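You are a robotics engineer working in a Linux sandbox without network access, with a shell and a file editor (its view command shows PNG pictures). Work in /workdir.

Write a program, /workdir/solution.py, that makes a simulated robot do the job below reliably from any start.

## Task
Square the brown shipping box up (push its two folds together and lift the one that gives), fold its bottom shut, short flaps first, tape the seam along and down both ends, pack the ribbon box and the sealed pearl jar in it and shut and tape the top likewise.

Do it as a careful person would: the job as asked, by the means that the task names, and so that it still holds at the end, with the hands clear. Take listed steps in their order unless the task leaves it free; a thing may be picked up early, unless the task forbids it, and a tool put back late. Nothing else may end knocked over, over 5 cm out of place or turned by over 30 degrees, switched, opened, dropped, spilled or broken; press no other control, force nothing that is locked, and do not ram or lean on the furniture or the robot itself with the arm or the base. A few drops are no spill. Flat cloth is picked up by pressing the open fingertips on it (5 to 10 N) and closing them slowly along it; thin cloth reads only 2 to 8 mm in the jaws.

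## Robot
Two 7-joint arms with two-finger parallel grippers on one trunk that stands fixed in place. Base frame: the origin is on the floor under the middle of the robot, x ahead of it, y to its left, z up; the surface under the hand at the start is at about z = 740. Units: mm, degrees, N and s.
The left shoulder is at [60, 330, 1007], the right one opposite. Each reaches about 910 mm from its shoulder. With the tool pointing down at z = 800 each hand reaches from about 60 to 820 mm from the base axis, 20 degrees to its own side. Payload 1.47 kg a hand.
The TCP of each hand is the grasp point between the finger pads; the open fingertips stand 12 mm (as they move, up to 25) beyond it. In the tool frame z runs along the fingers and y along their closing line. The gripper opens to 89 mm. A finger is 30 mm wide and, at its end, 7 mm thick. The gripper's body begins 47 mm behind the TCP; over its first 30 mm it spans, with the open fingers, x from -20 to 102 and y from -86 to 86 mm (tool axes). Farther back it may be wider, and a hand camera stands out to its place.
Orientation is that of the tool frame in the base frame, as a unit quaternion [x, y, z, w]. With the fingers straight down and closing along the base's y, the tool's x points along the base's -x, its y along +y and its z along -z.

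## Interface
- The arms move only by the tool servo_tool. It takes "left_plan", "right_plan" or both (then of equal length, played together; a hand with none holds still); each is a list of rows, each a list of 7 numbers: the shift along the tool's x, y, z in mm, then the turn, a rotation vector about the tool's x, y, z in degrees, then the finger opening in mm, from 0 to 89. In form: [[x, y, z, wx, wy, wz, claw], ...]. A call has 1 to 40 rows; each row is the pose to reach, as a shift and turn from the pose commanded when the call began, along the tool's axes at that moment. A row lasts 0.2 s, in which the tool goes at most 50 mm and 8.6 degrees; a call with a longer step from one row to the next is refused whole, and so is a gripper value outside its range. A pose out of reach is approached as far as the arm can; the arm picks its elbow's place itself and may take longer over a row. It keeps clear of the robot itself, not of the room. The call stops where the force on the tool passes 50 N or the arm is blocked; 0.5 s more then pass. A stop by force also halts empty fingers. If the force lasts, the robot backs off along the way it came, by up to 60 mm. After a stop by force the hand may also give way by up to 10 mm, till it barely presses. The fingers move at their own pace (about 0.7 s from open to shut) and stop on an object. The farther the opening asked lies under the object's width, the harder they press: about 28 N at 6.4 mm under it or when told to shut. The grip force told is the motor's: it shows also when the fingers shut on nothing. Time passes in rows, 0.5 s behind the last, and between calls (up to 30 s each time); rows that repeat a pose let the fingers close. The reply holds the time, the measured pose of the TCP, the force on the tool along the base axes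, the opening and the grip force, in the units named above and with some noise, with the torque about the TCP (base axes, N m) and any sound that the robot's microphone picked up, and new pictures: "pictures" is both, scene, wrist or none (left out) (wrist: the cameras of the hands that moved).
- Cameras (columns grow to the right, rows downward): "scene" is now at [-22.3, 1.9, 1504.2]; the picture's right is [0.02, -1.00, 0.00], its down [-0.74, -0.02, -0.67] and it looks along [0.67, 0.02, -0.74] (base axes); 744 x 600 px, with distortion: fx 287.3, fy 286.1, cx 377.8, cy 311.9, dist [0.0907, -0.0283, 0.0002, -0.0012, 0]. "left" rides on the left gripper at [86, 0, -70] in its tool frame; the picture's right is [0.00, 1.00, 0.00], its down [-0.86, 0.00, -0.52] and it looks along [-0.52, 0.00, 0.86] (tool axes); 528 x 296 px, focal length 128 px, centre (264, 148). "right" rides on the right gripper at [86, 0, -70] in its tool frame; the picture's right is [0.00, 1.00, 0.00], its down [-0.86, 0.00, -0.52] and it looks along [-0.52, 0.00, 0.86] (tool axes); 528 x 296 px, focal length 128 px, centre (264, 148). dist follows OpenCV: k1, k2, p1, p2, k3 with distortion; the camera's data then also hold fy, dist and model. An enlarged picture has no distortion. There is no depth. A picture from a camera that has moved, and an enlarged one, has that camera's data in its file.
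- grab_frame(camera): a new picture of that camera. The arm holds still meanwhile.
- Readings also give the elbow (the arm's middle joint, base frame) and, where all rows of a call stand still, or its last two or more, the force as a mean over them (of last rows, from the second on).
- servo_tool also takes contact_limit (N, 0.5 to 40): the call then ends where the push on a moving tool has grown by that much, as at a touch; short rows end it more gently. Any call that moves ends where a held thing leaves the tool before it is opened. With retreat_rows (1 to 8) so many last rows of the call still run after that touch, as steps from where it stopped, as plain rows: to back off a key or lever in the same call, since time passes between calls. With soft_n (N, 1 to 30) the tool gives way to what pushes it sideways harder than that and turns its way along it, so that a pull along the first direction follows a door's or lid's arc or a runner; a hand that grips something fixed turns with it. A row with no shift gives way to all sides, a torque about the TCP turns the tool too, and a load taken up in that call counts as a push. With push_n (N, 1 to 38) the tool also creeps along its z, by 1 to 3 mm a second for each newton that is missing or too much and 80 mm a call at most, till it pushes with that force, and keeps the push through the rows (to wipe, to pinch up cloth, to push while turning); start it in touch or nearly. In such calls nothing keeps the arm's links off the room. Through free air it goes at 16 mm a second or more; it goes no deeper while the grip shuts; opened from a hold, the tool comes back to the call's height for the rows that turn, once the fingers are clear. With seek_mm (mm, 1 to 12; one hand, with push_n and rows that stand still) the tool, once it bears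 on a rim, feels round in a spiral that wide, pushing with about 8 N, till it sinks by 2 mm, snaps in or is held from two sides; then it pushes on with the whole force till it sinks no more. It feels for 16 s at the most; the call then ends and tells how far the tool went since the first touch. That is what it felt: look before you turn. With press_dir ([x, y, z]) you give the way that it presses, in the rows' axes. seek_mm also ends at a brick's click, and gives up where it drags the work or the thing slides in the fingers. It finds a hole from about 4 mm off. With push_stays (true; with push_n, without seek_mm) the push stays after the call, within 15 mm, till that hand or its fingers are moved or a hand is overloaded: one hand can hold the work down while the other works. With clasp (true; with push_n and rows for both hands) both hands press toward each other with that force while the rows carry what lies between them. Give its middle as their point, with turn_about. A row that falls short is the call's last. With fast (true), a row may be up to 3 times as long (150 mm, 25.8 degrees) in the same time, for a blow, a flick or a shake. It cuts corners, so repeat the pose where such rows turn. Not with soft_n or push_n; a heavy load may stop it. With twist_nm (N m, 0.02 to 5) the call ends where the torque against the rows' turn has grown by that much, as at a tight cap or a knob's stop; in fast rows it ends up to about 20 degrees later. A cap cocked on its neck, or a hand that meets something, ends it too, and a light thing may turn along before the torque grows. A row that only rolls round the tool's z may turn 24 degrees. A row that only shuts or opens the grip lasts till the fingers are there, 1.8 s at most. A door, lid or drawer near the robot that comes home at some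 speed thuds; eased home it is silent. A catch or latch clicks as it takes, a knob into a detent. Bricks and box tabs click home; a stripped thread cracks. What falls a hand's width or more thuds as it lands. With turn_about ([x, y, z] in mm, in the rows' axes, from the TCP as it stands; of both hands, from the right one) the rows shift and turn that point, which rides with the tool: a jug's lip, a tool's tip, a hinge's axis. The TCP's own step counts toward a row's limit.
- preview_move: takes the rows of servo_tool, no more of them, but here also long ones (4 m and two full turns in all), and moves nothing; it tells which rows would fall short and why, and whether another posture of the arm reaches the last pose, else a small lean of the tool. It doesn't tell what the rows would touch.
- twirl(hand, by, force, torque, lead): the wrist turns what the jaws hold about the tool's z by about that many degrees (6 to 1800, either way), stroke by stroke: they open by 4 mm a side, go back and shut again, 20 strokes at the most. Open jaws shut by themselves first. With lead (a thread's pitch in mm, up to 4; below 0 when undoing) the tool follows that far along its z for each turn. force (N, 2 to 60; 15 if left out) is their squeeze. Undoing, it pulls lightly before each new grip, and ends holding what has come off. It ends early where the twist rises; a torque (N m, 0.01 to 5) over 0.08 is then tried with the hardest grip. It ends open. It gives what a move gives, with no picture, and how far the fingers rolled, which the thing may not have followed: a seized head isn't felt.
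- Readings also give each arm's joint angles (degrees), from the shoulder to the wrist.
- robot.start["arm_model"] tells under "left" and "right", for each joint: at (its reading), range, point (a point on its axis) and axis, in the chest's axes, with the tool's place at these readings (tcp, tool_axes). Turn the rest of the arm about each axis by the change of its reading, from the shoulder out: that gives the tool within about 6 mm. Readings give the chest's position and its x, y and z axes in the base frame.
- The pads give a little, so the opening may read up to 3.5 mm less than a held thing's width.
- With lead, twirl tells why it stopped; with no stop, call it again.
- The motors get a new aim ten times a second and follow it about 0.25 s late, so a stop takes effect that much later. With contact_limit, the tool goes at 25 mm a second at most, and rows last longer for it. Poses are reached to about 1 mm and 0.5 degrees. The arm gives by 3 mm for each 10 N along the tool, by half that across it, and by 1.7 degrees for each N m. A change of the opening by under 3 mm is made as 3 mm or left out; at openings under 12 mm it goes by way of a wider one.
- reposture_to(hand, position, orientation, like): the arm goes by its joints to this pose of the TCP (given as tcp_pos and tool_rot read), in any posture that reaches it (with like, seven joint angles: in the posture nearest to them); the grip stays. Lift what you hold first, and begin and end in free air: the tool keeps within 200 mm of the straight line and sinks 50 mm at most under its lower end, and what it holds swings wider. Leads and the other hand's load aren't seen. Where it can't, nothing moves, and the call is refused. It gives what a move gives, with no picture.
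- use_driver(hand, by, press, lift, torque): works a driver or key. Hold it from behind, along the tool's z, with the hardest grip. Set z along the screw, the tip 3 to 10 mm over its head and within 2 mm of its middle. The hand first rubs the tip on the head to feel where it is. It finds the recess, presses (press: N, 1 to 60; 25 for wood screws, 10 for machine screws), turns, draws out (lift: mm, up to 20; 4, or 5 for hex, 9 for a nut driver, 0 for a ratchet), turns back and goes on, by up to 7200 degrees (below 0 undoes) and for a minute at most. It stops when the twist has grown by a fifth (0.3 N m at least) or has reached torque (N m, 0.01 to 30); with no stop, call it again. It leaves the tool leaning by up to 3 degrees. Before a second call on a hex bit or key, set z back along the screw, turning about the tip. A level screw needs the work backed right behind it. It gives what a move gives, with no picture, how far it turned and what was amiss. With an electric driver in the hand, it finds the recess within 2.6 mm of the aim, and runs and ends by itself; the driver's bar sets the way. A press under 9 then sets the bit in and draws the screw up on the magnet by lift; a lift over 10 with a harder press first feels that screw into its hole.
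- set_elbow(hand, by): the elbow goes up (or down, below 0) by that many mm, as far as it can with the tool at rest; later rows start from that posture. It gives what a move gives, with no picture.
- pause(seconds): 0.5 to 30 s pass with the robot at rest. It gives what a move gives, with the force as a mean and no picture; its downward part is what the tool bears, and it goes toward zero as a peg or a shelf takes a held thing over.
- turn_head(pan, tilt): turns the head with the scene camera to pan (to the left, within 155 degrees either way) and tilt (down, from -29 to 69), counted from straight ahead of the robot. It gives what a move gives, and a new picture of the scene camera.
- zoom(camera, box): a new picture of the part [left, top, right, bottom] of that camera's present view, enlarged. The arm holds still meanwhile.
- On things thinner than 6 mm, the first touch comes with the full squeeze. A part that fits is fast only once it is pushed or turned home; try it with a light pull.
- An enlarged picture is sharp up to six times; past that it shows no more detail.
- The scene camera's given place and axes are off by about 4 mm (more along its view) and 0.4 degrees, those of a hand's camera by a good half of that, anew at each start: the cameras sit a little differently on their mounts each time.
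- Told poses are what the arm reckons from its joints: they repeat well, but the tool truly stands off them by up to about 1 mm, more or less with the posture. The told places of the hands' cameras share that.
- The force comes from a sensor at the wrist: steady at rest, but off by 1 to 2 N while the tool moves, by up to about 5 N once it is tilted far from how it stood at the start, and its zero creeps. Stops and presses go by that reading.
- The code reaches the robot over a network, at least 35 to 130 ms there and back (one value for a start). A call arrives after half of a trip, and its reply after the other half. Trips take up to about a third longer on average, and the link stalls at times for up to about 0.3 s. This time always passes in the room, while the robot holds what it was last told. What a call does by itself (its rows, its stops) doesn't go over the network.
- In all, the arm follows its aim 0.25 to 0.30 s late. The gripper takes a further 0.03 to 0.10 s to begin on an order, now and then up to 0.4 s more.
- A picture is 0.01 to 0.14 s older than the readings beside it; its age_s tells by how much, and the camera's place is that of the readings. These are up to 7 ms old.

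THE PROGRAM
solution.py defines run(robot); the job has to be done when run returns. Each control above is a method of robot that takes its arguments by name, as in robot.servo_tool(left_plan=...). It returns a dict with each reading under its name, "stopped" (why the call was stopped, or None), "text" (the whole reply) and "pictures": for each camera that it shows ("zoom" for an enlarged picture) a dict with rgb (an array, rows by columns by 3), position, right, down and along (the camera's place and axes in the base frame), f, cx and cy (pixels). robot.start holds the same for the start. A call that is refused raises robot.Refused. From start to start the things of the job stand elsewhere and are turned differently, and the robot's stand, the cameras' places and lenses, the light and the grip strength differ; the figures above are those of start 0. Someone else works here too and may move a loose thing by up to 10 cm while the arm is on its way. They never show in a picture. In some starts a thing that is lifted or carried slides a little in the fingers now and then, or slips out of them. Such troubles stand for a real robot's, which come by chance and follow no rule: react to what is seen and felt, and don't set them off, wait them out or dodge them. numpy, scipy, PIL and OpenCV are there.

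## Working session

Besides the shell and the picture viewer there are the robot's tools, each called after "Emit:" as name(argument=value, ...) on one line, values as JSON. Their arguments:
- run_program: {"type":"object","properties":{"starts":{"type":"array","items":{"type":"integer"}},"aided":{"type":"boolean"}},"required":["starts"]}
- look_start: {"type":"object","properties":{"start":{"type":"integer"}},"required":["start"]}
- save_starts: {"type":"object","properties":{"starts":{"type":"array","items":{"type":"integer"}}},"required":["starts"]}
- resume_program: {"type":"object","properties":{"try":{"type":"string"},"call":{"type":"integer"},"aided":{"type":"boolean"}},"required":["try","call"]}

Start 0 reads:
t: 0.0
left_tcp_pos: [538.1, 321.6, 998.2]
left_tool_rot: [-0.001, 1.0, 0.001, 0.0]
left_ft_force: [0.0, 0.0, 0.0]
left_wrist_torque: [0.0, 0.0, 0.0]
left_gripper_width: 88.8
left_grasp_force: 0.2
left_joint angles: [102.7, -40.7, -80.9, 108.3, -40.6, 82.1, -148.5]
left_elbow: [151.0, 499.1, 1233.9]
right_tcp_pos: [465.5, -649.2, 1032.1]
right_tool_rot: [0.0, 1.0, 0.0, 0.0]
right_ft_force: [0.0, 0.0, 0.0]
right_wrist_torque: [0.0, 0.0, 0.0]
right_gripper_width: 88.8
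right_grasp_force: 0.0
right_joint angles: [-10.5, 8.3, -30.0, 97.5, 4.3, 75.4, 138.6]
right_elbow: [141.1, -371.9, 1289.9]
chest position: [0.1, -0.0, 1006.8]
chest axes: [[1.0, 0.0004, 0.0], [-0.0004, 1.0, 0.0], [0.0, 0.0, 1.0]]
head pan, tilt: [1.3, 47.8]
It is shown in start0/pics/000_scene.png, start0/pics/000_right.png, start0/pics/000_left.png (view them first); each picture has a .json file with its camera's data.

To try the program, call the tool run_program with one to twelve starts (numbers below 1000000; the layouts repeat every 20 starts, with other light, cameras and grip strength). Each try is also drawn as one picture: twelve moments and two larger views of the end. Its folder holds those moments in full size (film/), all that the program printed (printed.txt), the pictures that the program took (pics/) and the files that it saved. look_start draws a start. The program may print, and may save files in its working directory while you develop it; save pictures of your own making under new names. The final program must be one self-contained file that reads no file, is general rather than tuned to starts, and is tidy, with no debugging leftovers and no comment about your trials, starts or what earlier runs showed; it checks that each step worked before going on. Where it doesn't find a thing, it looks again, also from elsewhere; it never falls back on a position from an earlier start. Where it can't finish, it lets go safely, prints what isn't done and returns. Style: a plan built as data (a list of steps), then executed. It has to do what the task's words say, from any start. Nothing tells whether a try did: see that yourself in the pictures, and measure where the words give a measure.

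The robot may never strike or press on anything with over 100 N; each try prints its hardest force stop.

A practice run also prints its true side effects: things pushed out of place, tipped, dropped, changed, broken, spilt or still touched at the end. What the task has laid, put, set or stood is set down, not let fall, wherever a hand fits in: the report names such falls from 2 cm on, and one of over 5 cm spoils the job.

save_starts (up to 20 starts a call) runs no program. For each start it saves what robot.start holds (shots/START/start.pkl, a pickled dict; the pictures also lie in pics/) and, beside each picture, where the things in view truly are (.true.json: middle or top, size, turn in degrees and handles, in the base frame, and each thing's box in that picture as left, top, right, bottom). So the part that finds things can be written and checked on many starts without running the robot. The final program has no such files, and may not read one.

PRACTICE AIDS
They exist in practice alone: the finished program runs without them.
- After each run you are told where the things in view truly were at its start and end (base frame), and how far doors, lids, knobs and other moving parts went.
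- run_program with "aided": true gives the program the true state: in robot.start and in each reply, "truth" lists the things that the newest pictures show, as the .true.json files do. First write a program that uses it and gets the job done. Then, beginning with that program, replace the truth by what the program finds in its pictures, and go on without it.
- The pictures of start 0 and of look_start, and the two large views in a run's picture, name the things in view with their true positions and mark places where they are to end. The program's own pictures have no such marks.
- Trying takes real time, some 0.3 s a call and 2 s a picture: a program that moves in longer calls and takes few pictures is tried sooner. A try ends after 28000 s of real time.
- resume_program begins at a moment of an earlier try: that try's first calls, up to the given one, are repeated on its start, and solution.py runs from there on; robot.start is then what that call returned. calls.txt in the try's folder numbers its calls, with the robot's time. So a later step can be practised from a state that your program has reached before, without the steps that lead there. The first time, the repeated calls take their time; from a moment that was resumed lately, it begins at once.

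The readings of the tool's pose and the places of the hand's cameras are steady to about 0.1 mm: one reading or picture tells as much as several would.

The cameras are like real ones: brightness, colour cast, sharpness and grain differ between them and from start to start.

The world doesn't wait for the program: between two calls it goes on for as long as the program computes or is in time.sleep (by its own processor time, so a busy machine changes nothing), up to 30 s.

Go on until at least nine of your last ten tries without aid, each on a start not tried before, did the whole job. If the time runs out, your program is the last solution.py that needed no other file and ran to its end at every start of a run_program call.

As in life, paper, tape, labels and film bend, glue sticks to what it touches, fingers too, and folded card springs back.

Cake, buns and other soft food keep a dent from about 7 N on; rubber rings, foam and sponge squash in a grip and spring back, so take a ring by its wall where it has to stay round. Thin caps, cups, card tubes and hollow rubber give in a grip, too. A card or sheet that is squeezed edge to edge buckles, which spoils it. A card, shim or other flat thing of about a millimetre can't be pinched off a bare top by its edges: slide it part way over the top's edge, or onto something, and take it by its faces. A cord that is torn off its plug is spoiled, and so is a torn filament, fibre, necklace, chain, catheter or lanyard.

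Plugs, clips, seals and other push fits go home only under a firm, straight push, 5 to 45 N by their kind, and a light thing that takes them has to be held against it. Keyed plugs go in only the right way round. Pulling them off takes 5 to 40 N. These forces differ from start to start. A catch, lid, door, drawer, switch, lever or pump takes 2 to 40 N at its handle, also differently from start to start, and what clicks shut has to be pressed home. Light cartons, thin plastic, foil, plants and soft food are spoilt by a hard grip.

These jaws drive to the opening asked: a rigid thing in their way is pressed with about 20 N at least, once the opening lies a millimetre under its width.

```bash
cd /workdir; ls -laR . | head -50; cat start0/pics/*.json; nproc; free -g; python3 -V
```

```text
.:
total 16
drwxr-xr-x  4 agent agent 4096 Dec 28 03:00 .
drwxr-xr-x 22 root  root  4096 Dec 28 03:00 ..
drwxr-xr-x  2 agent agent 4096 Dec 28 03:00 pics
drwxr-xr-x  3 agent agent 4096 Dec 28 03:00 start0

./pics:
total 8
drwxr-xr-x 2 agent agent 4096 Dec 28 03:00 .
drwxr-xr-x 4 agent agent 4096 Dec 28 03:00 ..

./start0:
total 12
drwxr-xr-x 3 agent agent 4096 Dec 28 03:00 .
drwxr-xr-x 4 agent agent 4096 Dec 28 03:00 ..
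drwxr-xr-x 2 agent agent 4096 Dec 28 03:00 pics

./start0/pics:
total 1124
drwxr-xr-x 2 agent agent   4096 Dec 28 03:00 .
drwxr-xr-x 3 agent agent   4096 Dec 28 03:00 ..
-rw-r--r-- 1 agent agent    192 Jan  1  1970 000_left.json
-rw-r--r-- 1 agent agent 217900 Jan  1  1970 000_left.png
-rw-r--r-- 1 agent agent    194 Jan  1  1970 000_right.json
-rw-r--r-- 1 agent agent 254726 Jan  1  1970 000_right.png
-rw-r--r-- 1 agent agent    273 Jan  1  1970 000_scene.json
-rw-r--r-- 1 agent agent 651097 Jan  1  1970 000_scene.png
{"position": [452.9, 322.0, 1069.4], "right": [-0.0025, 1.0, 0.0022], "down": [0.8553, 0.001, 0.5181], "along": [0.5181, 0.0032, -0.8553], "f": 127.5, "cx": 264.0, "cy": 148.0, "age_s": 0.036}{"position": [380.0, -648.7, 1101.6], "right": [-0.001, 1.0, 0.0022], "down": [0.8546, -0.0002, 0.5193], "along": [0.5193, 0.0024, -0.8546], "f": 127.5, "cx": 264.0, "cy": 148.0, "age_s": 0.029}{"position": [-22.3, 1.9, 1504.2], "right": [0.0237, -0.9997, 0.0], "down": [-0.7412, -0.0176, -0.6711], "along": [0.6709, 0.0159, -0.7414], "f": 287.3, "cx": 377.8, "cy": 311.9, "fy": 286.1, "dist": [0.0907, -0.0283, 0.0002, -0.0012, 0], "model": "radial", "age_s": 0.024}2
               total        used        free      shared  buff/cache   available
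Mem:               3           0           3           0           0           3
Swap:              0           0           0
Python 3.13.15
```

View /workdir/start0/pics/000_scene.png

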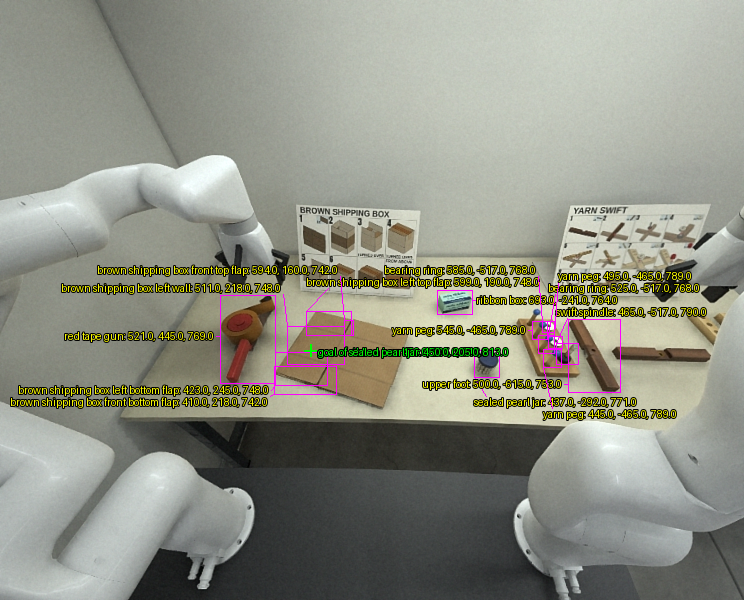

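View /workdir/start0/pics/000_right.png

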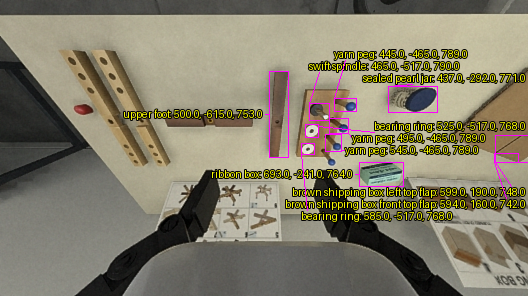

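View /workdir/start0/pics/000_left.png

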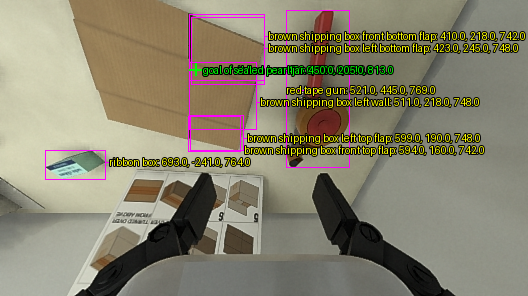

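Emit:
save_starts(starts=[0,1,2,3,4,5,6,7,8,9,10,11,12,13,14,15,16,17,18,19])

```text
shots/0: start.pkl, pics/000_scene.true.json, pics/000_right.true.json, pics/000_left.true.json
shots/1: start.pkl, pics/000_scene.true.json, pics/000_right.true.json, pics/000_left.true.json
shots/2: start.pkl, pics/000_scene.true.json, pics/000_right.true.json, pics/000_left.true.json
shots/3: start.pkl, pics/000_scene.true.json, pics/000_right.true.json, pics/000_left.true.json
shots/4: start.pkl, pics/000_scene.true.json, pics/000_right.true.json, pics/000_left.true.json
shots/5: start.pkl, pics/000_scene.true.json, pics/000_right.true.json, pics/000_left.true.json
shots/6: start.pkl, pics/000_scene.true.json, pics/000_right.true.json, pics/000_left.true.json
shots/7: start.pkl, pics/000_scene.true.json, pics/000_right.true.json, pics/000_left.true.json
shots/8: start.pkl, pics/000_scene.true.json, pics/000_right.true.json, pics/000_left.true.json
shots/9: start.pkl, pics/000_scene.true.json, pics/000_right.true.json, pics/000_left.true.json
shots/10: start.pkl, pics/000_scene.true.json, pics/000_right.true.json, pics/000_left.true.json
shots/11: start.pkl, pics/000_scene.true.json, pics/000_right.true.json, pics/000_left.true.json
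shots/12: start.pkl, pics/000_scene.true.json, pics/000_right.true.json, pics/000_left.true.json
shots/13: start.pkl, pics/000_scene.true.json, pics/000_right.true.json, pics/000_left.true.json
shots/14: start.pkl, pics/000_scene.true.json, pics/000_right.true.json, pics/000_left.true.json
shots/15: start.pkl, pics/000_scene.true.json, pics/000_right.true.json, pics/000_left.true.json
shots/16: start.pkl, pics/000_scene.true.json, pics/000_right.true.json, pics/000_left.true.json
shots/17: start.pkl, pics/000_scene.true.json, pics/000_right.true.json, pics/000_left.true.json
shots/18: start.pkl, pics/000_scene.true.json, pics/000_right.true.json, pics/000_left.true.json
shots/19: start.pkl, pics/000_scene.true.json, pics/000_right.true.json, pics/000_left.true.json
```

```bash
cd /workdir; ls shots/0 shots/0/pics; cat shots/0/pics/000_scene.true.json; echo; python3 -c "
import pickle
d=pickle.load(open('shots/0/start.pkl','rb'))
for k,v in d.items():
    if k!='pictures': print(k,':',v)
for k,v in d['pictures'].items():
    print(k,{a:b for a,b in v.items() if a!='rgb'})
"
```

```text
shots/0:
pics
start.pkl

shots/0/pics:
000_left.json
000_left.png
000_left.true.json
000_right.json
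000_right.png
000_right.true.json
000_scene.json
000_scene.png
000_scene.true.json
{"time_s": 0.0, "things": [{"name": "ribbon box", "centre": [693.0, -241.0, 764.0], "size": [100.0, 48.0, 48.0], "yaw": -74.0, "tilt": 0, "foot_top_z": [740.0, 788.0], "box": [437, 290, 472, 314]}, {"name": "brown shipping box inside", "top": [450.0, 205.0, 813.0], "size": [188.0, 128.0], "yaw": -107.0}, {"name": "sealed pearl jar", "centre": [437.0, -292.0, 771.0], "size": [53.0, 53.0, 62.0], "yaw": 25.0, "tilt": 0, "foot_top_z": [740.0, 802.0], "box": [474, 350, 499, 377]}, {"name": "red tape gun", "centre": [521.0, 445.0, 769.0], "size": [307.0, 125.0, 58.0], "yaw": 2.0, "tilt": 0, "foot_top_z": [740.0, 798.0], "handles": [[429.0, 424.0, 769.0]], "box": [220, 295, 275, 383]}, {"name": "brown shipping box left wall", "centre": [511.0, 218.0, 748.0], "moves": "turns", "axis": [-0.95, 0.3, 0.0], "pivot": [490.0, 151.0, 749.0], "now": 2.0, "shut_open": [90.0, 0.0], "box": [287, 326, 344, 364]}, {"name": "upper foot", "centre": [500.0, -615.0, 753.0], "size": [240.0, 30.0, 26.0], "yaw": -2.0, "tilt": 0, "foot_top_z": [740.0, 766.0], "box": [568, 319, 620, 392]}, {"name": "swift spindle", "centre": [465.0, -517.0, 790.0], "size": [32.0, 32.0, 88.0], "yaw": 90.0, "tilt": 0, "foot_top_z": [746.0, 834.0], "box": [556, 343, 578, 364]}, {"name": "brown shipping box left bottom flap", "centre": [423.0, 245.0, 748.0], "handles": [[390.0, 232.0, 749.0]], "moves": "turns", "axis": [-0.3, -0.95, 0.03], "pivot": [457.0, 235.0, 748.0], "now": 0.0, "shut_open": [90.0, 0.0], "box": [275, 352, 327, 385]}, {"name": "brown shipping box left top flap", "centre": [599.0, 190.0, 748.0], "handles": [[625.0, 182.0, 748.0]], "moves": "turns", "axis": [0.3, 0.95, -0.03], "pivot": [565.0, 201.0, 748.0], "now": 0.0, "shut_open":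 [90.0, 0.0], "box": [306, 311, 351, 335]}, {"name": "bearing ring", "centre": [525.0, -517.0, 768.0], "size": [36.0, 36.0, 8.0], "yaw": 90.0, "tilt": 0, "foot_top_z": [764.0, 772.0], "box": [548, 336, 562, 348]}, {"name": "yarn peg", "centre": [445.0, -465.0, 789.0], "size": [20.0, 20.0, 90.0], "yaw": 90.0, "tilt": 0, "foot_top_z": [744.0, 834.0], "box": [543, 349, 561, 367]}, {"name": "yarn peg", "centre": [495.0, -465.0, 789.0], "size": [20.0, 20.0, 90.0], "yaw": 90.0, "tilt": 0, "foot_top_z": [744.0, 834.0], "box": [538, 335, 554, 353]}, {"name": "brown shipping box front bottom flap", "centre": [410.0, 218.0, 742.0], "handles": [[394.0, 257.0, 742.0]], "moves": "turns", "axis": [0.3, 0.95, 0.0], "pivot": [444.0, 207.0, 742.0], "now": 0.0, "shut_open": [90.0, 0.0], "box": [274, 366, 336, 394]}, {"name": "brown shipping box front top flap", "centre": [594.0, 160.0, 742.0], "handles": [[620.0, 152.0, 742.0]], "moves": "turns", "axis": [-0.3, -0.95, 0.0], "pivot": [560.0, 171.0, 742.0], "now": 0.0, "shut_open": [90.0, 0.0], "box": [344, 320, 353, 335]}, {"name": "yarn peg", "centre": [545.0, -465.0, 789.0], "size": [20.0, 20.0, 90.0], "yaw": 90.0, "tilt": 0, "foot_top_z": [744.0, 834.0], "box": [532, 321, 547, 339]}, {"name": "bearing ring", "centre": [585.0, -517.0, 768.0], "size": [36.0, 36.0, 8.0], "yaw": 90.0, "tilt": 0, "foot_top_z": [764.0, 772.0], "box": [542, 321, 554, 332]}]}
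stopped : None
text : t: 0.0
left_tcp_pos: [538.1, 321.6, 998.2]
left_tool_rot: [-0.001, 1.0, 0.001, 0.0]
left_ft_force: [0.0, 0.0, 0.0]
left_wrist_torque: [0.0, 0.0, 0.0]
left_gripper_width: 88.8
left_grasp_force: 0.2
left_joint angles: [102.7, -40.7, -80.9, 108.3, -40.6, 82.1, -148.5]
left_elbow: [151.0, 499.1, 1233.9]
right_tcp_pos: [465.5, -649.2, 1032.1]
right_tool_rot: [0.0, 1.0, 0.0, 0.0]
right_ft_force: [0.0, 0.0, 0.0]
right_wrist_torque: [0.0, 0.0, 0.0]
right_gripper_width: 88.8
right_grasp_force: 0.0
right_joint angles: [-10.5, 8.3, -30.0, 97.5, 4.3, 75.4, 138.6]
right_elbow: [141.1, -371.9, 1289.9]
chest position: [0.1, -0.0, 1006.8]
chest axes: [[1.0, 0.0004, 0.0], [-0.0004, 1.0, 0.0], [0.0, 0.0, 1.0]]
head pan, tilt: [1.3, 47.8]
t : 0.0
left_tcp_pos : [538.1, 321.6, 998.2]
left_tool_rot : [-0.001, 1.0, 0.001, 0.0]
left_ft_force : [0.0, 0.0, 0.0]
left_wrist_torque : [0.0, 0.0, 0.0]
left_gripper_width : 88.8
left_grasp_force : 0.2
left_joint angles : [102.7, -40.7, -80.9, 108.3, -40.6, 82.1, -148.5]
left_elbow : [151.0, 499.1, 1233.9]
right_tcp_pos : [465.5, -649.2, 1032.1]
right_tool_rot : [0.0, 1.0, 0.0, 0.0]
right_ft_force : [0.0, 0.0, 0.0]
right_wrist_torque : [0.0, 0.0, 0.0]
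right_gripper_width : 88.8
right_grasp_force : 0.0
right_joint angles : [-10.5, 8.3, -30.0, 97.5, 4.3, 75.4, 138.6]
right_elbow : [141.1, -371.9, 1289.9]
chest position : [0.1, -0.0, 1006.8]
chest axes : [[1.0, 0.0004, 0.0], [-0.0004, 1.0, 0.0], [0.0, 0.0, 1.0]]
head pan, tilt : [1.3, 47.8]
arm_model : {'left': {'at': [102.66, -40.73, -80.87, 108.29, -40.62, 82.05, -148.48], 'range': [[-175.0, 175.0], [-116.0, 118.0], [-175.0, 175.0], [-3.0, 181.0], [-175.0, 175.0], [-95.0, 178.0], [-175.0, 175.0]], 'point': [[60.0, 330.0, 0.0], [60.0, 330.0, 0.0], [101.9, 516.5, 222.0], [151.1, 499.0, 227.5], [473.7, 360.7, 238.0], [473.7, 360.7, 238.0], [538.5, 321.2, 140.9]], 'axis': [[0.0, 0.0, -1.0], [0.9757, -0.2192, 0.0], [-0.143, -0.6366, -0.7578], [0.3189, 0.6952, -0.6442], [-0.8447, 0.5167, 0.1395], [0.5219, 0.853, 0.0006], [0.0008, -0.0012, 1.0]], 'slides': [False, False, False, False, False, False, False], 'tcp': [538.4, 321.4, -8.9], 'tool_axes': [[-1.0, -0.001, 0.0008], [-0.001, 1.0, 0.0012], [-0.0008, 0.0012, -1.0]]}, 'right': {'at': [-10.53, 8.26, -30.04, 97.47, 4.33, 75.41, 138.62], 'range': [[-175.0, 175.0], [-116.0, 118.0], [-175.0, 175.0], [-3.0, 181.0], [-175.0, 175.0], [-95.0, 178.0], [-175.0, 175.0]], 'point': [[60.0, -330.0, 0.0], [60.0, -330.0, 0.0], [101.4, -337.7, 290.0], [140.8, -371.7, 283.4], [407.9, -599.4, 272.0], [407.9, -599.4, 272.0], [465.0, -649.6, 175.0]], 'axis': [[0.0, 0.0, 1.0], [0.1827, 0.9832, 0.0], [0.1412, -0.0262, 0.9896], [0.6452, 0.7606, -0.0719], [0.7261, -0.6398, -0.2519], [0.6613, 0.7501, 0.0011], [0.0007, 0.0009, -1.0]], 'slides': [False, False, False, False, False, False, False], 'tcp': [465.1, -649.5, 25.2], 'tool_axes': [[-1.0, 0.0003, -0.0007], [0.0003, 1.0, 0.0009], [0.0007, 0.0009, -1.0]]}}
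scene {'position': array([ -22.3,    1.9, 1504.2]), 'right': array([ 0.0237, -0.9997,  0.    ]), 'down': array([-0.7412, -0.0176, -0.6711]), 'along': array([ 0.6709,  0.0159, -0.7414]), 'f': 287.3, 'cx': 377.8, 'cy': 311.9, 'fy': 286.1, 'dist': array([ 0.0907, -0.0283,  0.0002, -0.0012,  0.    ]), 'model': 'radial', 'age_s': 0.024}
right {'position': array([ 380. , -648.7, 1101.6]), 'right': array([-0.001 ,  1.    ,  0.0022]), 'down': array([ 8.546e-01, -2.000e-04,  5.193e-01]), 'along': array([ 0.5193,  0.0024, -0.8546]), 'f': 127.5, 'cx': 264.0, 'cy': 148.0, 'age_s': 0.029}
left {'position': array([ 452.9,  322. , 1069.4]), 'right': array([-0.0025,  1.    ,  0.0022]), 'down': array([0.8553, 0.001 , 0.5181]), 'along': array([ 0.5181,  0.0032, -0.8553]), 'f': 127.5, 'cx': 264.0, 'cy': 148.0, 'age_s': 0.036}
```

View /workdir/shots/0/pics/000_scene.png

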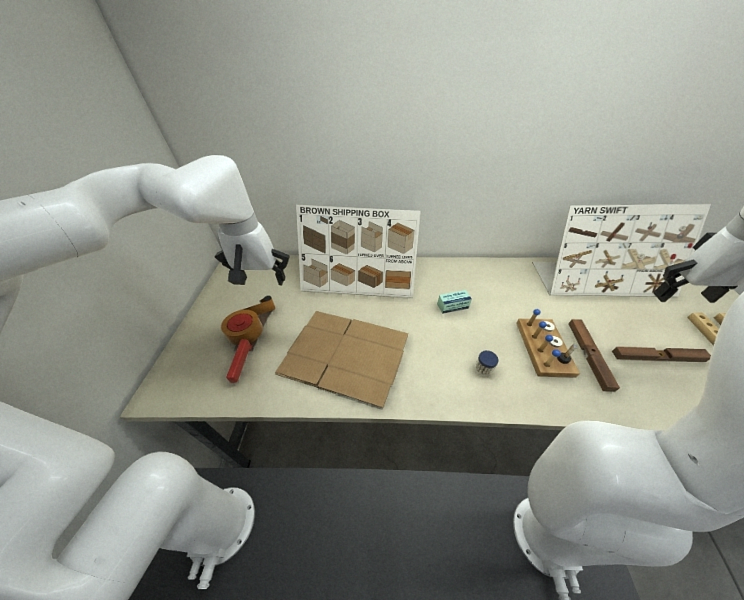

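```bash
cd /workdir; cat > tools_ls.py <<'E'
import json,pickle
for s in range(20):
    print('--- start',s)
    seen={}
    for c in ('scene','left','right'):
        for t in json.load(open(f'shots/{s}/pics/000_{c}.true.json'))['things']:
            seen.setdefault(t['name'],t)
    d=pickle.load(open(f'shots/{s}/start.pkl','rb'))
    print(d['left_tcp_pos'],d['right_tcp_pos'],d['pictures']['scene']['position'],d['pictures']['scene']['f'], d['chest position'] if 'chest position' in d else '')
    others=[]
    for n,t in seen.items():
        if any(k in n for k in ('box','tape','jar')):
            print('  ',{k:v for k,v in t.items() if k not in('box','moves','shut_open')})
        else: others.append(n)
    print('   others',others)
E
python3 tools_ls.py | head -150
python3 -c "
from PIL import Image
for k in range(2):
    W=Image.new('RGB',(744*2,330*5))
    for i in range(10):
        im=Image.open(f'shots/{k*10+i}/pics/000_scene.png').crop((0,140,744,470))
        W.paste(im,((i%2)*744,(i//2)*330))
    W.save(f'pics/all{k}.png')
"
```

```text
--- start 0
[538.1, 321.6, 998.2] [465.5, -649.2, 1032.1] [ -22.3    1.9 1504.2] 287.3 [0.1, -0.0, 1006.8]
   {'name': 'ribbon box', 'centre': [693.0, -241.0, 764.0], 'size': [100.0, 48.0, 48.0], 'yaw': -74.0, 'tilt': 0, 'foot_top_z': [740.0, 788.0]}
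   {'name': 'brown shipping box inside', 'top': [450.0, 205.0, 813.0], 'size': [188.0, 128.0], 'yaw': -107.0}
   {'name': 'sealed pearl jar', 'centre': [437.0, -292.0, 771.0], 'size': [53.0, 53.0, 62.0], 'yaw': 25.0, 'tilt': 0, 'foot_top_z': [740.0, 802.0]}
   {'name': 'red tape gun', 'centre': [521.0, 445.0, 769.0], 'size': [307.0, 125.0, 58.0], 'yaw': 2.0, 'tilt': 0, 'foot_top_z': [740.0, 798.0], 'handles': [[429.0, 424.0, 769.0]]}
   {'name': 'brown shipping box left wall', 'centre': [511.0, 218.0, 748.0], 'axis': [-0.95, 0.3, 0.0], 'pivot': [490.0, 151.0, 749.0], 'now': 2.0}
   {'name': 'brown shipping box left bottom flap', 'centre': [423.0, 245.0, 748.0], 'handles': [[390.0, 232.0, 749.0]], 'axis': [-0.3, -0.95, 0.03], 'pivot': [457.0, 235.0, 748.0], 'now': 0.0}
   {'name': 'brown shipping box left top flap', 'centre': [599.0, 190.0, 748.0], 'handles': [[625.0, 182.0, 748.0]], 'axis': [0.3, 0.95, -0.03], 'pivot': [565.0, 201.0, 748.0], 'now': 0.0}
   {'name': 'brown shipping box front bottom flap', 'centre': [410.0, 218.0, 742.0], 'handles': [[394.0, 257.0, 742.0]], 'axis': [0.3, 0.95, 0.0], 'pivot': [444.0, 207.0, 742.0], 'now': 0.0}
   {'name': 'brown shipping box front top flap', 'centre': [594.0, 160.0, 742.0], 'handles': [[620.0, 152.0, 742.0]], 'axis': [-0.3, -0.95, 0.0], 'pivot': [560.0, 171.0, 742.0], 'now': 0.0}
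   others ['upper foot', 'swift spindle', 'bearing ring', 'yarn peg']
--- start 1
[429.1, 172.5, 1060.5] [429.3, -173.9, 1064.9] [ -30.6  -10.8 1493.9] 358.2 [-0.1, 0.0, 1006.9]
   {'name': 'ribbon box', 'centre': [604.0, -175.0, 764.0], 'size': [100.0, 48.0, 48.0], 'yaw': -46.0, 'tilt': 0, 'foot_top_z': [740.0, 788.0]}
   {'name': 'brown shipping box inside', 'top': [362.0, 77.0, 813.0], 'size': [188.0, 128.0], 'yaw': -95.0}
   {'name': 'sealed pearl jar', 'centre': [429.0, -229.0, 771.0], 'size': [53.0, 53.0, 62.0], 'yaw': 58.0, 'tilt': 0, 'foot_top_z': [740.0, 802.0]}
   {'name': 'brown shipping box left wall', 'centre': [419.0, 102.0, 748.0], 'axis': [-1.0, 0.09, 0.0], 'pivot': [412.0, 32.0, 749.0], 'now': 2.0}
   {'name': 'brown shipping box back wall', 'centre': [403.0, -68.0, 751.0], 'axis': [-1.0, 0.09, 0.0], 'pivot': [393.0, -167.0, 749.0], 'now': 178.0}
   {'name': 'brown shipping box left top flap', 'centre': [511.0, 93.0, 748.0], 'handles': [[538.0, 90.0, 748.0]], 'axis': [0.09, 1.0, -0.03], 'pivot': [475.0, 96.0, 748.0], 'now': 0.0}
   {'name': 'brown shipping box left bottom flap', 'centre': [327.0, 110.0, 748.0], 'handles': [[297.0, 91.0, 749.0]], 'axis': [-0.09, -1.0, 0.03], 'pivot': [362.0, 107.0, 748.0], 'now': 0.0}
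   {'name': 'brown shipping box back top flap', 'centre': [499.0, -77.0, 751.0], 'handles': [[526.0, -79.0, 751.0]], 'axis': [0.09, 1.0, 0.0], 'pivot': [463.0, -73.0, 751.0], 'now': 0.0}
   {'name': 'brown shipping box front top flap', 'centre': [512.0, 63.0, 742.0], 'handles': [[539.0, 60.0, 742.0]], 'axis': [-0.09, -1.0, 0.0], 'pivot': [476.0, 66.0, 742.0], 'now': 0.0}
   {'name': 'brown shipping box front bottom flap', 'centre': [320.0, 81.0, 742.0], 'handles': [[296.0, 115.0, 742.0]], 'axis': [0.09, 1.0, 0.0], 'pivot': [355.0, 77.0, 742.0], 'now': 0.0}
   {'name': 'brown shipping box back bottom flap', 'centre': [307.0, -59.0, 751.0], 'handles': [[277.0, -88.0, 751.0]], 'axis': [-0.09, -1.0, 0.0], 'pivot': [342.0, -62.0, 751.0], 'now': 0.0}
   others ['leaflet', 'yarn peg']
--- start 2
[445.0, 126.6, 1042.9] [448.5, -285.9, 1016.6] [ -29.9   -8.2 1494.3] 349.7 [-0.0, 0.0, 1006.9]
   {'name': 'ribbon box', 'centre': [612.0, -236.0, 764.0], 'size': [100.0, 48.0, 48.0], 'yaw': -152.0, 'tilt': 0, 'foot_top_z': [740.0, 788.0]}
   {'name': 'brown shipping box inside', 'top': [354.0, 47.0, 813.0], 'size': [188.0, 128.0], 'yaw': -76.0}
   {'name': 'sealed pearl jar', 'centre': [419.0, -247.0, 771.0], 'size': [53.0, 53.0, 62.0], 'yaw': -1.0, 'tilt': 0, 'foot_top_z': [740.0, 802.0]}
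   {'name': 'brown shipping box left top flap', 'centre': [490.0, 111.0, 748.0], 'handles': [[516.0, 117.0, 748.0]], 'axis': [-0.23, 0.97, -0.03], 'pivot': [455.0, 102.0, 748.0], 'now': 0.0}
   {'name': 'brown shipping box left wall', 'centre': [400.0, 89.0, 748.0], 'axis': [-0.97, -0.23, 0.0], 'pivot': [416.0, 21.0, 749.0], 'now': 2.0}
   {'name': 'brown shipping box front top flap', 'centre': [501.0, 82.0, 742.0], 'handles': [[527.0, 89.0, 742.0]], 'axis': [0.23, -0.97, 0.0], 'pivot': [466.0, 74.0, 742.0], 'now': 0.0}
   {'name': 'brown shipping box left bottom flap', 'centre': [310.0, 67.0, 748.0], 'handles': [[289.0, 39.0, 749.0]], 'axis': [0.23, -0.97, 0.03], 'pivot': [345.0, 76.0, 748.0], 'now': 0.0}
   {'name': 'brown shipping box back wall', 'centre': [440.0, -76.0, 751.0], 'axis': [-0.97, -0.23, 0.0], 'pivot': [463.0, -174.0, 749.0], 'now': 178.0}
   {'name': 'brown shipping box back bottom flap', 'centre': [346.0, -99.0, 751.0], 'handles': [[327.0, -137.0, 751.0]], 'axis': [0.23, -0.97, 0.0], 'pivot': [381.0, -91.0, 751.0], 'now': 0.0}
   {'name': 'brown shipping box front bottom flap', 'centre': [313.0, 37.0, 742.0], 'handles': [[279.0, 62.0, 742.0]], 'axis': [-0.23, 0.97, 0.0], 'pivot': [348.0, 45.0, 742.0], 'now': 0.0}
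   others ['yarn peg', 'swift spindle', 'peg block']
--- start 3
[400.2, 232.2, 1081.7] [453.5, -90.9, 1047.4] [-3.0100e+01 -9.0000e-01  1.4934e+03] 309.0 [-0.0, 0.0, 1007.0]
   {'name': 'ribbon box', 'centre': [504.0, -194.0, 764.0], 'size': [100.0, 48.0, 48.0], 'yaw': -106.0, 'tilt': 0, 'foot_top_z': [740.0, 788.0]}
   {'name': 'brown shipping box inside', 'top': [461.0, 219.0, 813.0], 'size': [188.0, 128.0], 'yaw': -133.0}
   {'name': 'sealed pearl jar', 'centre': [407.0, -154.0, 771.0], 'size': [53.0, 53.0, 62.0], 'yaw': 76.0, 'tilt': 0, 'foot_top_z': [740.0, 802.0]}
   {'name': 'brown shipping box back top flap', 'centre': [477.0, 13.0, 751.0], 'handles': [[497.0, -5.0, 751.0]], 'axis': [0.68, 0.73, 0.0], 'pivot': [451.0, 38.0, 751.0], 'now': 0.0}
   {'name': 'brown shipping box left bottom flap', 'centre': [454.0, 266.0, 748.0], 'handles': [[419.0, 268.0, 749.0]], 'axis': [-0.68, -0.73, 0.03], 'pivot': [480.0, 242.0, 748.0], 'now': 0.0}
   {'name': 'brown shipping box front bottom flap', 'centre': [431.0, 247.0, 742.0], 'handles': [[433.0, 289.0, 742.0]], 'axis': [0.68, 0.73, 0.0], 'pivot': [457.0, 223.0, 742.0], 'now': 0.0}
   {'name': 'brown shipping box right wall', 'centre': [386.0, 56.0, 744.0], 'axis': [-0.73, 0.68, 0.0], 'pivot': [434.0, 108.0, 743.0], 'now': 2.0}
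   {'name': 'brown shipping box back wall', 'centre': [407.0, 79.0, 751.0], 'axis': [-0.73, 0.68, 0.0], 'pivot': [339.0, 5.0, 749.0], 'now': 178.0}
   {'name': 'brown shipping box back bottom flap', 'centre': [336.0, 144.0, 751.0], 'handles': [[294.0, 139.0, 751.0]], 'axis': [-0.68, -0.73, 0.0], 'pivot': [362.0, 120.0, 751.0], 'now': 0.0}
   {'name': 'brown shipping box left wall', 'centre': [522.0, 204.0, 748.0], 'axis': [-0.73, 0.68, 0.0], 'pivot': [474.0, 152.0, 749.0], 'now': 2.0}
   {'name': 'red tape gun', 'centre': [504.0, 416.0, 769.0], 'size': [307.0, 125.0, 58.0], 'yaw': -15.0, 'tilt': 0, 'foot_top_z': [740.0, 798.0], 'handles': [[409.0, 424.0, 769.0]]}
   {'name': 'brown shipping box front top flap', 'centre': [572.0, 116.0, 742.0], 'handles': [[592.0, 98.0, 742.0]], 'axis': [-0.68, -0.73, 0.0], 'pivot': [546.0, 140.0, 742.0], 'now': 0.0}
   {'name': 'brown shipping box left top flap', 'centre': [590.0, 141.0, 748.0], 'handles': [[610.0, 122.0, 748.0]], 'axis': [0.68, 0.73, -0.03], 'pivot': [564.0, 165.0, 748.0], 'now': 0.0}
   others ['leaflet']
--- start 4
[364.3, 285.1, 1089.3] [494.7, -608.4, 1000.8] [ -29.9   -1.8 1493.8] 357.6 [0.1, 0.0, 1007.0]
   {'name': 'ribbon box', 'centre': [634.0, -91.0, 764.0], 'size': [100.0, 48.0, 48.0], 'yaw': 3.0, 'tilt': 0, 'foot_top_z': [740.0, 788.0]}
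   {'name': 'brown shipping box inside', 'top': [475.0, 205.0, 813.0], 'size': [188.0, 128.0], 'yaw': -90.0}
   {'name': 'sealed pearl jar', 'centre': [418.0, -177.0, 771.0], 'size': [53.0, 53.0, 62.0], 'yaw': -137.0, 'tilt': 0, 'foot_top_z': [740.0, 802.0]}
   {'name': 'brown shipping box left bottom flap', 'centre': [438.0, 235.0, 748.0], 'handles': [[410.0, 213.0, 749.0]], 'axis': [0.0, -1.0, 0.03], 'pivot': [473.0, 235.0, 748.0], 'now': 0.0}
   {'name': 'brown shipping box front bottom flap', 'centre': [434.0, 205.0, 742.0], 'handles': [[406.0, 237.0, 742.0]], 'axis': [0.0, 1.0, 0.0], 'pivot': [469.0, 205.0, 742.0], 'now': 0.0}
   {'name': 'brown shipping box left wall', 'centre': [530.0, 235.0, 748.0], 'axis': [-1.0, 0.0, 0.0], 'pivot': [530.0, 165.0, 749.0], 'now': 2.0}
   others ['upper foot', 'swift spindle', 'yarn peg', 'bearing ring', 'lower foot', 'peg block']
--- start 5
[386.2, 254.3, 1063.0] [482.6, -626.1, 985.3] [ -28.1    8.  1496.5] 324.0 [0.0, -0.1, 1007.0]
   {'name': 'ribbon box', 'centre': [616.0, -207.0, 764.0], 'size': [100.0, 48.0, 48.0], 'yaw': -133.0, 'tilt': 0, 'foot_top_z': [740.0, 788.0]}
   {'name': 'brown shipping box inside', 'top': [491.0, 203.0, 813.0], 'size': [188.0, 128.0], 'yaw': -101.0}
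   {'name': 'sealed pearl jar', 'centre': [455.0, -149.0, 771.0], 'size': [53.0, 53.0, 62.0], 'yaw': 49.0, 'tilt': 0, 'foot_top_z': [740.0, 802.0]}
   {'name': 'brown shipping box left bottom flap', 'centre': [460.0, 240.0, 748.0], 'handles': [[429.0, 224.0, 749.0]], 'axis': [-0.2, -0.98, 0.03], 'pivot': [495.0, 233.0, 748.0], 'now': 0.0}
   {'name': 'brown shipping box front bottom flap', 'centre': [450.0, 211.0, 742.0], 'handles': [[430.0, 249.0, 742.0]], 'axis': [0.2, 0.98, 0.0], 'pivot': [485.0, 204.0, 742.0], 'now': 0.0}
   {'name': 'brown shipping box left wall', 'centre': [551.0, 222.0, 748.0], 'axis': [-0.98, 0.2, 0.0], 'pivot': [537.0, 153.0, 749.0], 'now': 2.0}
   others ['upper foot', 'swift spindle', 'lower foot', 'bearing ring', 'yarn peg', 'peg block']
--- start 6
[387.9, 53.2, 1091.7] [384.4, -258.2, 1055.0] [ -34.7  -28.6 1495. ] 299.7 [-0.2, 0.1, 1007.0]
   {'name': 'ribbon box', 'centre': [508.0, -362.0, 764.0], 'size': [100.0, 48.0, 48.0], 'yaw': -164.0, 'tilt': 0, 'foot_top_z': [740.0, 788.0]}
   {'name': 'brown shipping box inside', 'top': [445.0, -21.0, 813.0], 'size': [188.0, 128.0], 'yaw': -85.0}
   {'name': 'sealed pearl jar', 'centre': [306.0, -368.0, 771.0], 'size': [53.0, 53.0, 62.0], 'yaw': 107.0, 'tilt': 0, 'foot_top_z': [740.0, 802.0]}
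   {'name': 'brown shipping box back bottom flap', 'centre': [416.0, -164.0, 751.0], 'handles': [[392.0, -199.0, 751.0]], 'axis': [0.09, -1.0, 0.0], 'pivot': [452.0, -161.0, 751.0], 'now': 0.0}
   {'name': 'brown shipping box back wall', 'centre': [512.0, -155.0, 751.0], 'axis': [-1.0, -0.09, 0.0], 'pivot': [521.0, -255.0, 749.0], 'now': 178.0}
   {'name': 'brown shipping box left bottom flap', 'centre': [405.0, 5.0, 748.0], 'handles': [[379.0, -19.0, 749.0]], 'axis': [0.09, -1.0, 0.03], 'pivot': [440.0, 9.0, 748.0], 'now': 0.0}
   {'name': 'brown shipping box front bottom flap', 'centre': [403.0, -25.0, 742.0], 'handles': [[373.0, 5.0, 742.0]], 'axis': [-0.09, 1.0, 0.0], 'pivot': [439.0, -22.0, 742.0], 'now': 0.0}
   {'name': 'brown shipping box left wall', 'centre': [497.0, 14.0, 748.0], 'axis': [-1.0, -0.09, 0.0], 'pivot': [503.0, -56.0, 749.0], 'now': 2.0}
   {'name': 'brown shipping box back top flap', 'centre': [608.0, -147.0, 751.0], 'handles': [[635.0, -144.0, 751.0]], 'axis': [-0.09, 1.0, 0.0], 'pivot': [573.0, -150.0, 751.0], 'now': 0.0}
   {'name': 'brown shipping box left top flap', 'centre': [589.0, 22.0, 748.0], 'handles': [[616.0, 25.0, 748.0]], 'axis': [-0.09, 1.0, -0.03], 'pivot': [553.0, 19.0, 748.0], 'now': 0.0}
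   {'name': 'brown shipping box front top flap', 'centre': [595.0, -7.0, 742.0], 'handles': [[622.0, -5.0, 742.0]], 'axis': [0.09, -1.0, 0.0], 'pivot': [560.0, -11.0, 742.0], 'now': 0.0}
   others ['yarn peg']
--- start 7
[472.9, 248.8, 1013.4] [473.2, -639.2, 1033.7] [ -29.2   -6.7 1495. ] 378.2 [0.2, -0.1, 1007.0]
   {'name': 'brown shipping box', 'centre': [378.0, 149.0, 742.0], 'size': [200.0, 121.0, 4.0], 'yaw': -12.0, 'tilt': 0, 'foot_top_z': [740.0, 743.0]}
   {'name': 'ribbon box', 'centre': [707.0, -98.0, 764.0], 'size': [100.0, 48.0, 48.0], 'yaw': 5.0, 'tilt': 0, 'foot_top_z': [740.0, 788.0]}
   {'name': 'brown shipping box inside', 'top': [366.0, 95.0, 813.0], 'size': [188.0, 128.0], 'yaw': -12.0}
   {'name': 'sealed pearl jar', 'centre': [415.0, -107.0, 771.0], 'size': [53.0, 53.0, 62.0], 'yaw': 12.0, 'tilt': 0, 'foot_top_z': [740.0, 802.0]}
   {'name': 'brown shipping box back top flap', 'centre': [535.0, 214.0, 751.0], 'handles': [[540.0, 240.0, 751.0]], 'axis': [-0.98, 0.21, 0.0], 'pivot': [527.0, 179.0, 751.0], 'now': 0.0}
   {'name': 'brown shipping box front top flap', 'centre': [398.0, 243.0, 742.0], 'handles': [[404.0, 269.0, 742.0]], 'axis': [0.98, -0.21, 0.0], 'pivot': [390.0, 208.0, 742.0], 'now': 0.0}
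   {'name': 'brown shipping box left top flap', 'centre': [368.0, 245.0, 748.0], 'handles': [[373.0, 272.0, 748.0]], 'axis': [-0.98, 0.21, -0.03], 'pivot': [360.0, 210.0, 748.0], 'now': 0.0}
   {'name': 'brown shipping box back wall', 'centre': [515.0, 119.0, 751.0], 'axis': [-0.21, -0.98, 0.0], 'pivot': [612.0, 98.0, 749.0], 'now': 178.0}
   {'name': 'brown shipping box left wall', 'centre': [348.0, 155.0, 748.0], 'axis': [-0.21, -0.98, 0.0], 'pivot': [417.0, 140.0, 749.0], 'now': 2.0}
   {'name': 'red tape gun', 'centre': [486.0, 459.0, 769.0], 'size': [307.0, 125.0, 58.0], 'yaw': -16.0, 'tilt': 0, 'foot_top_z': [740.0, 798.0], 'handles': [[391.0, 468.0, 769.0]]}
   others ['upper foot', 'lower foot', 'swift spindle', 'bearing ring', 'yarn peg']
--- start 8
[477.6, 332.9, 1023.7] [454.4, -86.2, 1040.4] [ -26.2    4.5 1498.6] 298.0 [0.1, 0.1, 1007.0]
   {'name': 'ribbon box', 'centre': [572.0, -239.0, 764.0], 'size': [100.0, 48.0, 48.0], 'yaw': 72.0, 'tilt': 0, 'foot_top_z': [740.0, 788.0]}
   {'name': 'brown shipping box inside', 'top': [475.0, 205.0, 813.0], 'size': [188.0, 128.0], 'yaw': -90.0}
   {'name': 'sealed pearl jar', 'centre': [591.0, -140.0, 771.0], 'size': [53.0, 53.0, 62.0], 'yaw': 15.0, 'tilt': 0, 'foot_top_z': [740.0, 802.0]}
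   {'name': 'brown shipping box left bottom flap', 'centre': [437.0, 235.0, 748.0], 'handles': [[410.0, 213.0, 749.0]], 'axis': [0.0, -1.0, 0.03], 'pivot': [473.0, 235.0, 748.0], 'now': 0.0}
   {'name': 'red tape gun', 'centre': [544.0, 452.0, 769.0], 'size': [307.0, 125.0, 58.0], 'yaw': -10.0, 'tilt': 0, 'foot_top_z': [740.0, 798.0], 'handles': [[449.0, 451.0, 769.0]]}
   {'name': 'brown shipping box left wall', 'centre': [530.0, 235.0, 748.0], 'axis': [-1.0, 0.0, 0.0], 'pivot': [530.0, 165.0, 749.0], 'now': 2.0}
   {'name': 'brown shipping box front bottom flap', 'centre': [434.0, 205.0, 742.0], 'handles': [[406.0, 237.0, 742.0]], 'axis': [0.0, 1.0, 0.0], 'pivot': [469.0, 205.0, 742.0], 'now': 0.0}
   {'name': 'brown shipping box left top flap', 'centre': [622.0, 235.0, 748.0], 'handles': [[650.0, 235.0, 748.0]], 'axis': [0.0, 1.0, -0.03], 'pivot': [587.0, 235.0, 748.0], 'now': 0.0}
   {'name': 'brown shipping box back bottom flap', 'centre': [434.0, 65.0, 751.0], 'handles': [[406.0, 33.0, 751.0]], 'axis': [0.0, -1.0, 0.0], 'pivot': [469.0, 65.0, 751.0], 'now': 0.0}
   {'name': 'brown shipping box back wall', 'centre': [530.0, 65.0, 751.0], 'axis': [-1.0, 0.0, 0.0], 'pivot': [530.0, -35.0, 749.0], 'now': 178.0}
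   {'name': 'brown shipping box front top flap', 'centre': [626.0, 205.0, 742.0], 'handles': [[654.0, 205.0, 742.0]], 'axis': [0.0, -1.0, 0.0], 'pivot': [591.0, 205.0, 742.0], 'now': 0.0}
   {'name': 'brown shipping box back top flap', 'centre': [626.0, 65.0, 751.0], 'handles': [[654.0, 65.0, 751.0]], 'axis': [0.0, 1.0, 0.0], 'pivot': [591.0, 65.0, 751.0], 'now': 0.0}
   others ['yarn peg']
--- start 9
[421.3, 190.8, 1081.0] [382.5, -567.3, 1071.0] [ -29.1    3.2 1494.8] 363.9 [-0.2, 0.0, 1007.0]
   {'name': 'ribbon box', 'centre': [594.0, -194.0, 764.0], 'size': [100.0, 48.0, 48.0], 'yaw': -73.0, 'tilt': 0, 'foot_top_z': [740.0, 788.0]}
   {'name': 'brown shipping box inside', 'top': [436.0, 177.0, 813.0], 'size': [188.0, 128.0], 'yaw': -119.0}
   {'name': 'sealed pearl jar', 'centre': [391.0, -136.0, 771.0], 'size': [53.0, 53.0, 62.0], 'yaw': -81.0, 'tilt': 0, 'foot_top_z': [740.0, 802.0]}
   {'name': 'brown shipping box left bottom flap', 'centre': [418.0, 222.0, 748.0], 'handles': [[383.0, 216.0, 749.0]], 'axis': [-0.48, -0.87, 0.03], 'pivot': [449.0, 205.0, 748.0], 'now': 0.0}
   {'name': 'brown shipping box front bottom flap', 'centre': [400.0, 197.0, 742.0], 'handles': [[391.0, 239.0, 742.0]], 'axis': [0.48, 0.87, 0.0], 'pivot': [431.0, 180.0, 742.0], 'now': 0.0}
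   {'name': 'brown shipping box left wall', 'centre': [498.0, 177.0, 748.0], 'axis': [-0.87, 0.48, 0.0], 'pivot': [464.0, 116.0, 749.0], 'now': 2.0}
   {'name': 'brown shipping box back bottom flap', 'centre': [332.0, 75.0, 751.0], 'handles': [[292.0, 60.0, 751.0]], 'axis': [-0.48, -0.87, 0.0], 'pivot': [363.0, 58.0, 751.0], 'now': 0.0}
   others ['yarn peg', 'swift spindle', 'bearing ring', 'upper foot', 'peg block']
--- start 10
[377.3, 268.4, 1090.2] [436.4, -153.7, 997.9] [ -28.8    5.6 1495.3] 324.4 [0.1, 0.1, 1007.2]
   {'name': 'ribbon box', 'centre': [571.0, -130.0, 764.0], 'size': [100.0, 48.0, 48.0], 'yaw': 31.0, 'tilt': 0, 'foot_top_z': [740.0, 788.0]}
   {'name': 'brown shipping box inside', 'top': [418.0, 187.0, 813.0], 'size': [188.0, 128.0], 'yaw': -100.0}
   {'name': 'sealed pearl jar', 'centre': [446.0, -151.0, 771.0], 'size': [53.0, 53.0, 62.0], 'yaw': 6.0, 'tilt': 0, 'foot_top_z': [740.0, 802.0]}
   {'name': 'brown shipping box back wall', 'centre': [447.0, 39.0, 751.0], 'axis': [-0.98, 0.18, 0.0], 'pivot': [429.0, -59.0, 749.0], 'now': 178.0}
   {'name': 'brown shipping box back top flap', 'centre': [541.0, 22.0, 751.0], 'handles': [[568.0, 17.0, 751.0]], 'axis': [0.18, 0.98, 0.0], 'pivot': [506.0, 28.0, 751.0], 'now': 0.0}
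   {'name': 'brown shipping box back bottom flap', 'centre': [352.0, 56.0, 751.0], 'handles': [[319.0, 29.0, 751.0]], 'axis': [-0.18, -0.98, 0.0], 'pivot': [387.0, 50.0, 751.0], 'now': 0.0}
   {'name': 'brown shipping box left bottom flap', 'centre': [386.0, 223.0, 748.0], 'handles': [[355.0, 206.0, 749.0]], 'axis': [-0.18, -0.98, 0.03], 'pivot': [421.0, 217.0, 748.0], 'now': 0.0}
   {'name': 'brown shipping box front bottom flap', 'centre': [377.0, 194.0, 742.0], 'handles': [[356.0, 231.0, 742.0]], 'axis': [0.18, 0.98, 0.0], 'pivot': [412.0, 188.0, 742.0], 'now': 0.0}
   {'name': 'brown shipping box left wall', 'centre': [477.0, 207.0, 748.0], 'axis': [-0.98, 0.18, 0.0], 'pivot': [464.0, 138.0, 749.0], 'now': 2.0}
   others ['yarn peg', 'swift spindle', 'peg block', 'bearing ring']
--- start 11
[420.2, 194.0, 1010.7] [440.8, -141.4, 1042.2] [ -29.6    2.2 1494.3] 306.4 [0.0, -0.2, 1007.1]
   {'name': 'ribbon box', 'centre': [557.0, -145.0, 764.0], 'size': [100.0, 48.0, 48.0], 'yaw': 115.0, 'tilt': 0, 'foot_top_z': [740.0, 788.0]}
   {'name': 'brown shipping box inside', 'top': [473.0, 194.0, 813.0], 'size': [188.0, 128.0], 'yaw': -127.0}
   {'name': 'sealed pearl jar', 'centre': [410.0, -176.0, 771.0], 'size': [53.0, 53.0, 62.0], 'yaw': -151.0, 'tilt': 0, 'foot_top_z': [740.0, 802.0]}
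   {'name': 'brown shipping box left bottom flap', 'centre': [461.0, 241.0, 748.0], 'handles': [[426.0, 239.0, 749.0]], 'axis': [-0.6, -0.8, 0.03], 'pivot': [490.0, 219.0, 748.0], 'now': 0.0}
   {'name': 'brown shipping box front bottom flap', 'centre': [440.0, 219.0, 742.0], 'handles': [[438.0, 261.0, 742.0]], 'axis': [0.6, 0.8, 0.0], 'pivot': [468.0, 197.0, 742.0], 'now': 0.0}
   {'name': 'brown shipping box back bottom flap', 'centre': [355.0, 107.0, 751.0], 'handles': [[314.0, 98.0, 751.0]], 'axis': [-0.6, -0.8, 0.0], 'pivot': [384.0, 86.0, 751.0], 'now': 0.0}
   {'name': 'brown shipping box left wall', 'centre': [535.0, 185.0, 748.0], 'axis': [-0.8, 0.6, 0.0], 'pivot': [493.0, 129.0, 749.0], 'now': 2.0}
   {'name': 'brown shipping box back wall', 'centre': [432.0, 49.0, 751.0], 'axis': [-0.8, 0.6, 0.0], 'pivot': [372.0, -30.0, 749.0], 'now': 178.0}
   {'name': 'brown shipping box back top flap', 'centre': [509.0, -9.0, 751.0], 'handles': [[531.0, -25.0, 751.0]], 'axis': [0.6, 0.8, 0.0], 'pivot': [481.0, 13.0, 751.0], 'now': 0.0}
   {'name': 'brown shipping box left top flap', 'centre': [609.0, 129.0, 748.0], 'handles': [[630.0, 112.0, 748.0]], 'axis': [0.6, 0.8, -0.03], 'pivot': [580.0, 150.0, 748.0], 'now': 0.0}
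   {'name': 'brown shipping box front top flap', 'centre': [593.0, 103.0, 742.0], 'handles': [[615.0, 86.0, 742.0]], 'axis': [-0.6, -0.8, 0.0], 'pivot': [565.0, 124.0, 742.0], 'now': 0.0}Traceback (most recent call last):
  File "/workdir/tools_ls.py", line 13, in <module>
    print('  ',{k:v for k,v in t.items() if k not in('box','moves','shut_open')})
    ~~~~~^^^^^^^^^^^^^^^^^^^^^^^^^^^^^^^^^^^^^^^^^^^^^^^^^^^^^^^^^^^^^^^^^^^^^^^^
BrokenPipeError: [Errno 32] Broken pipe
```

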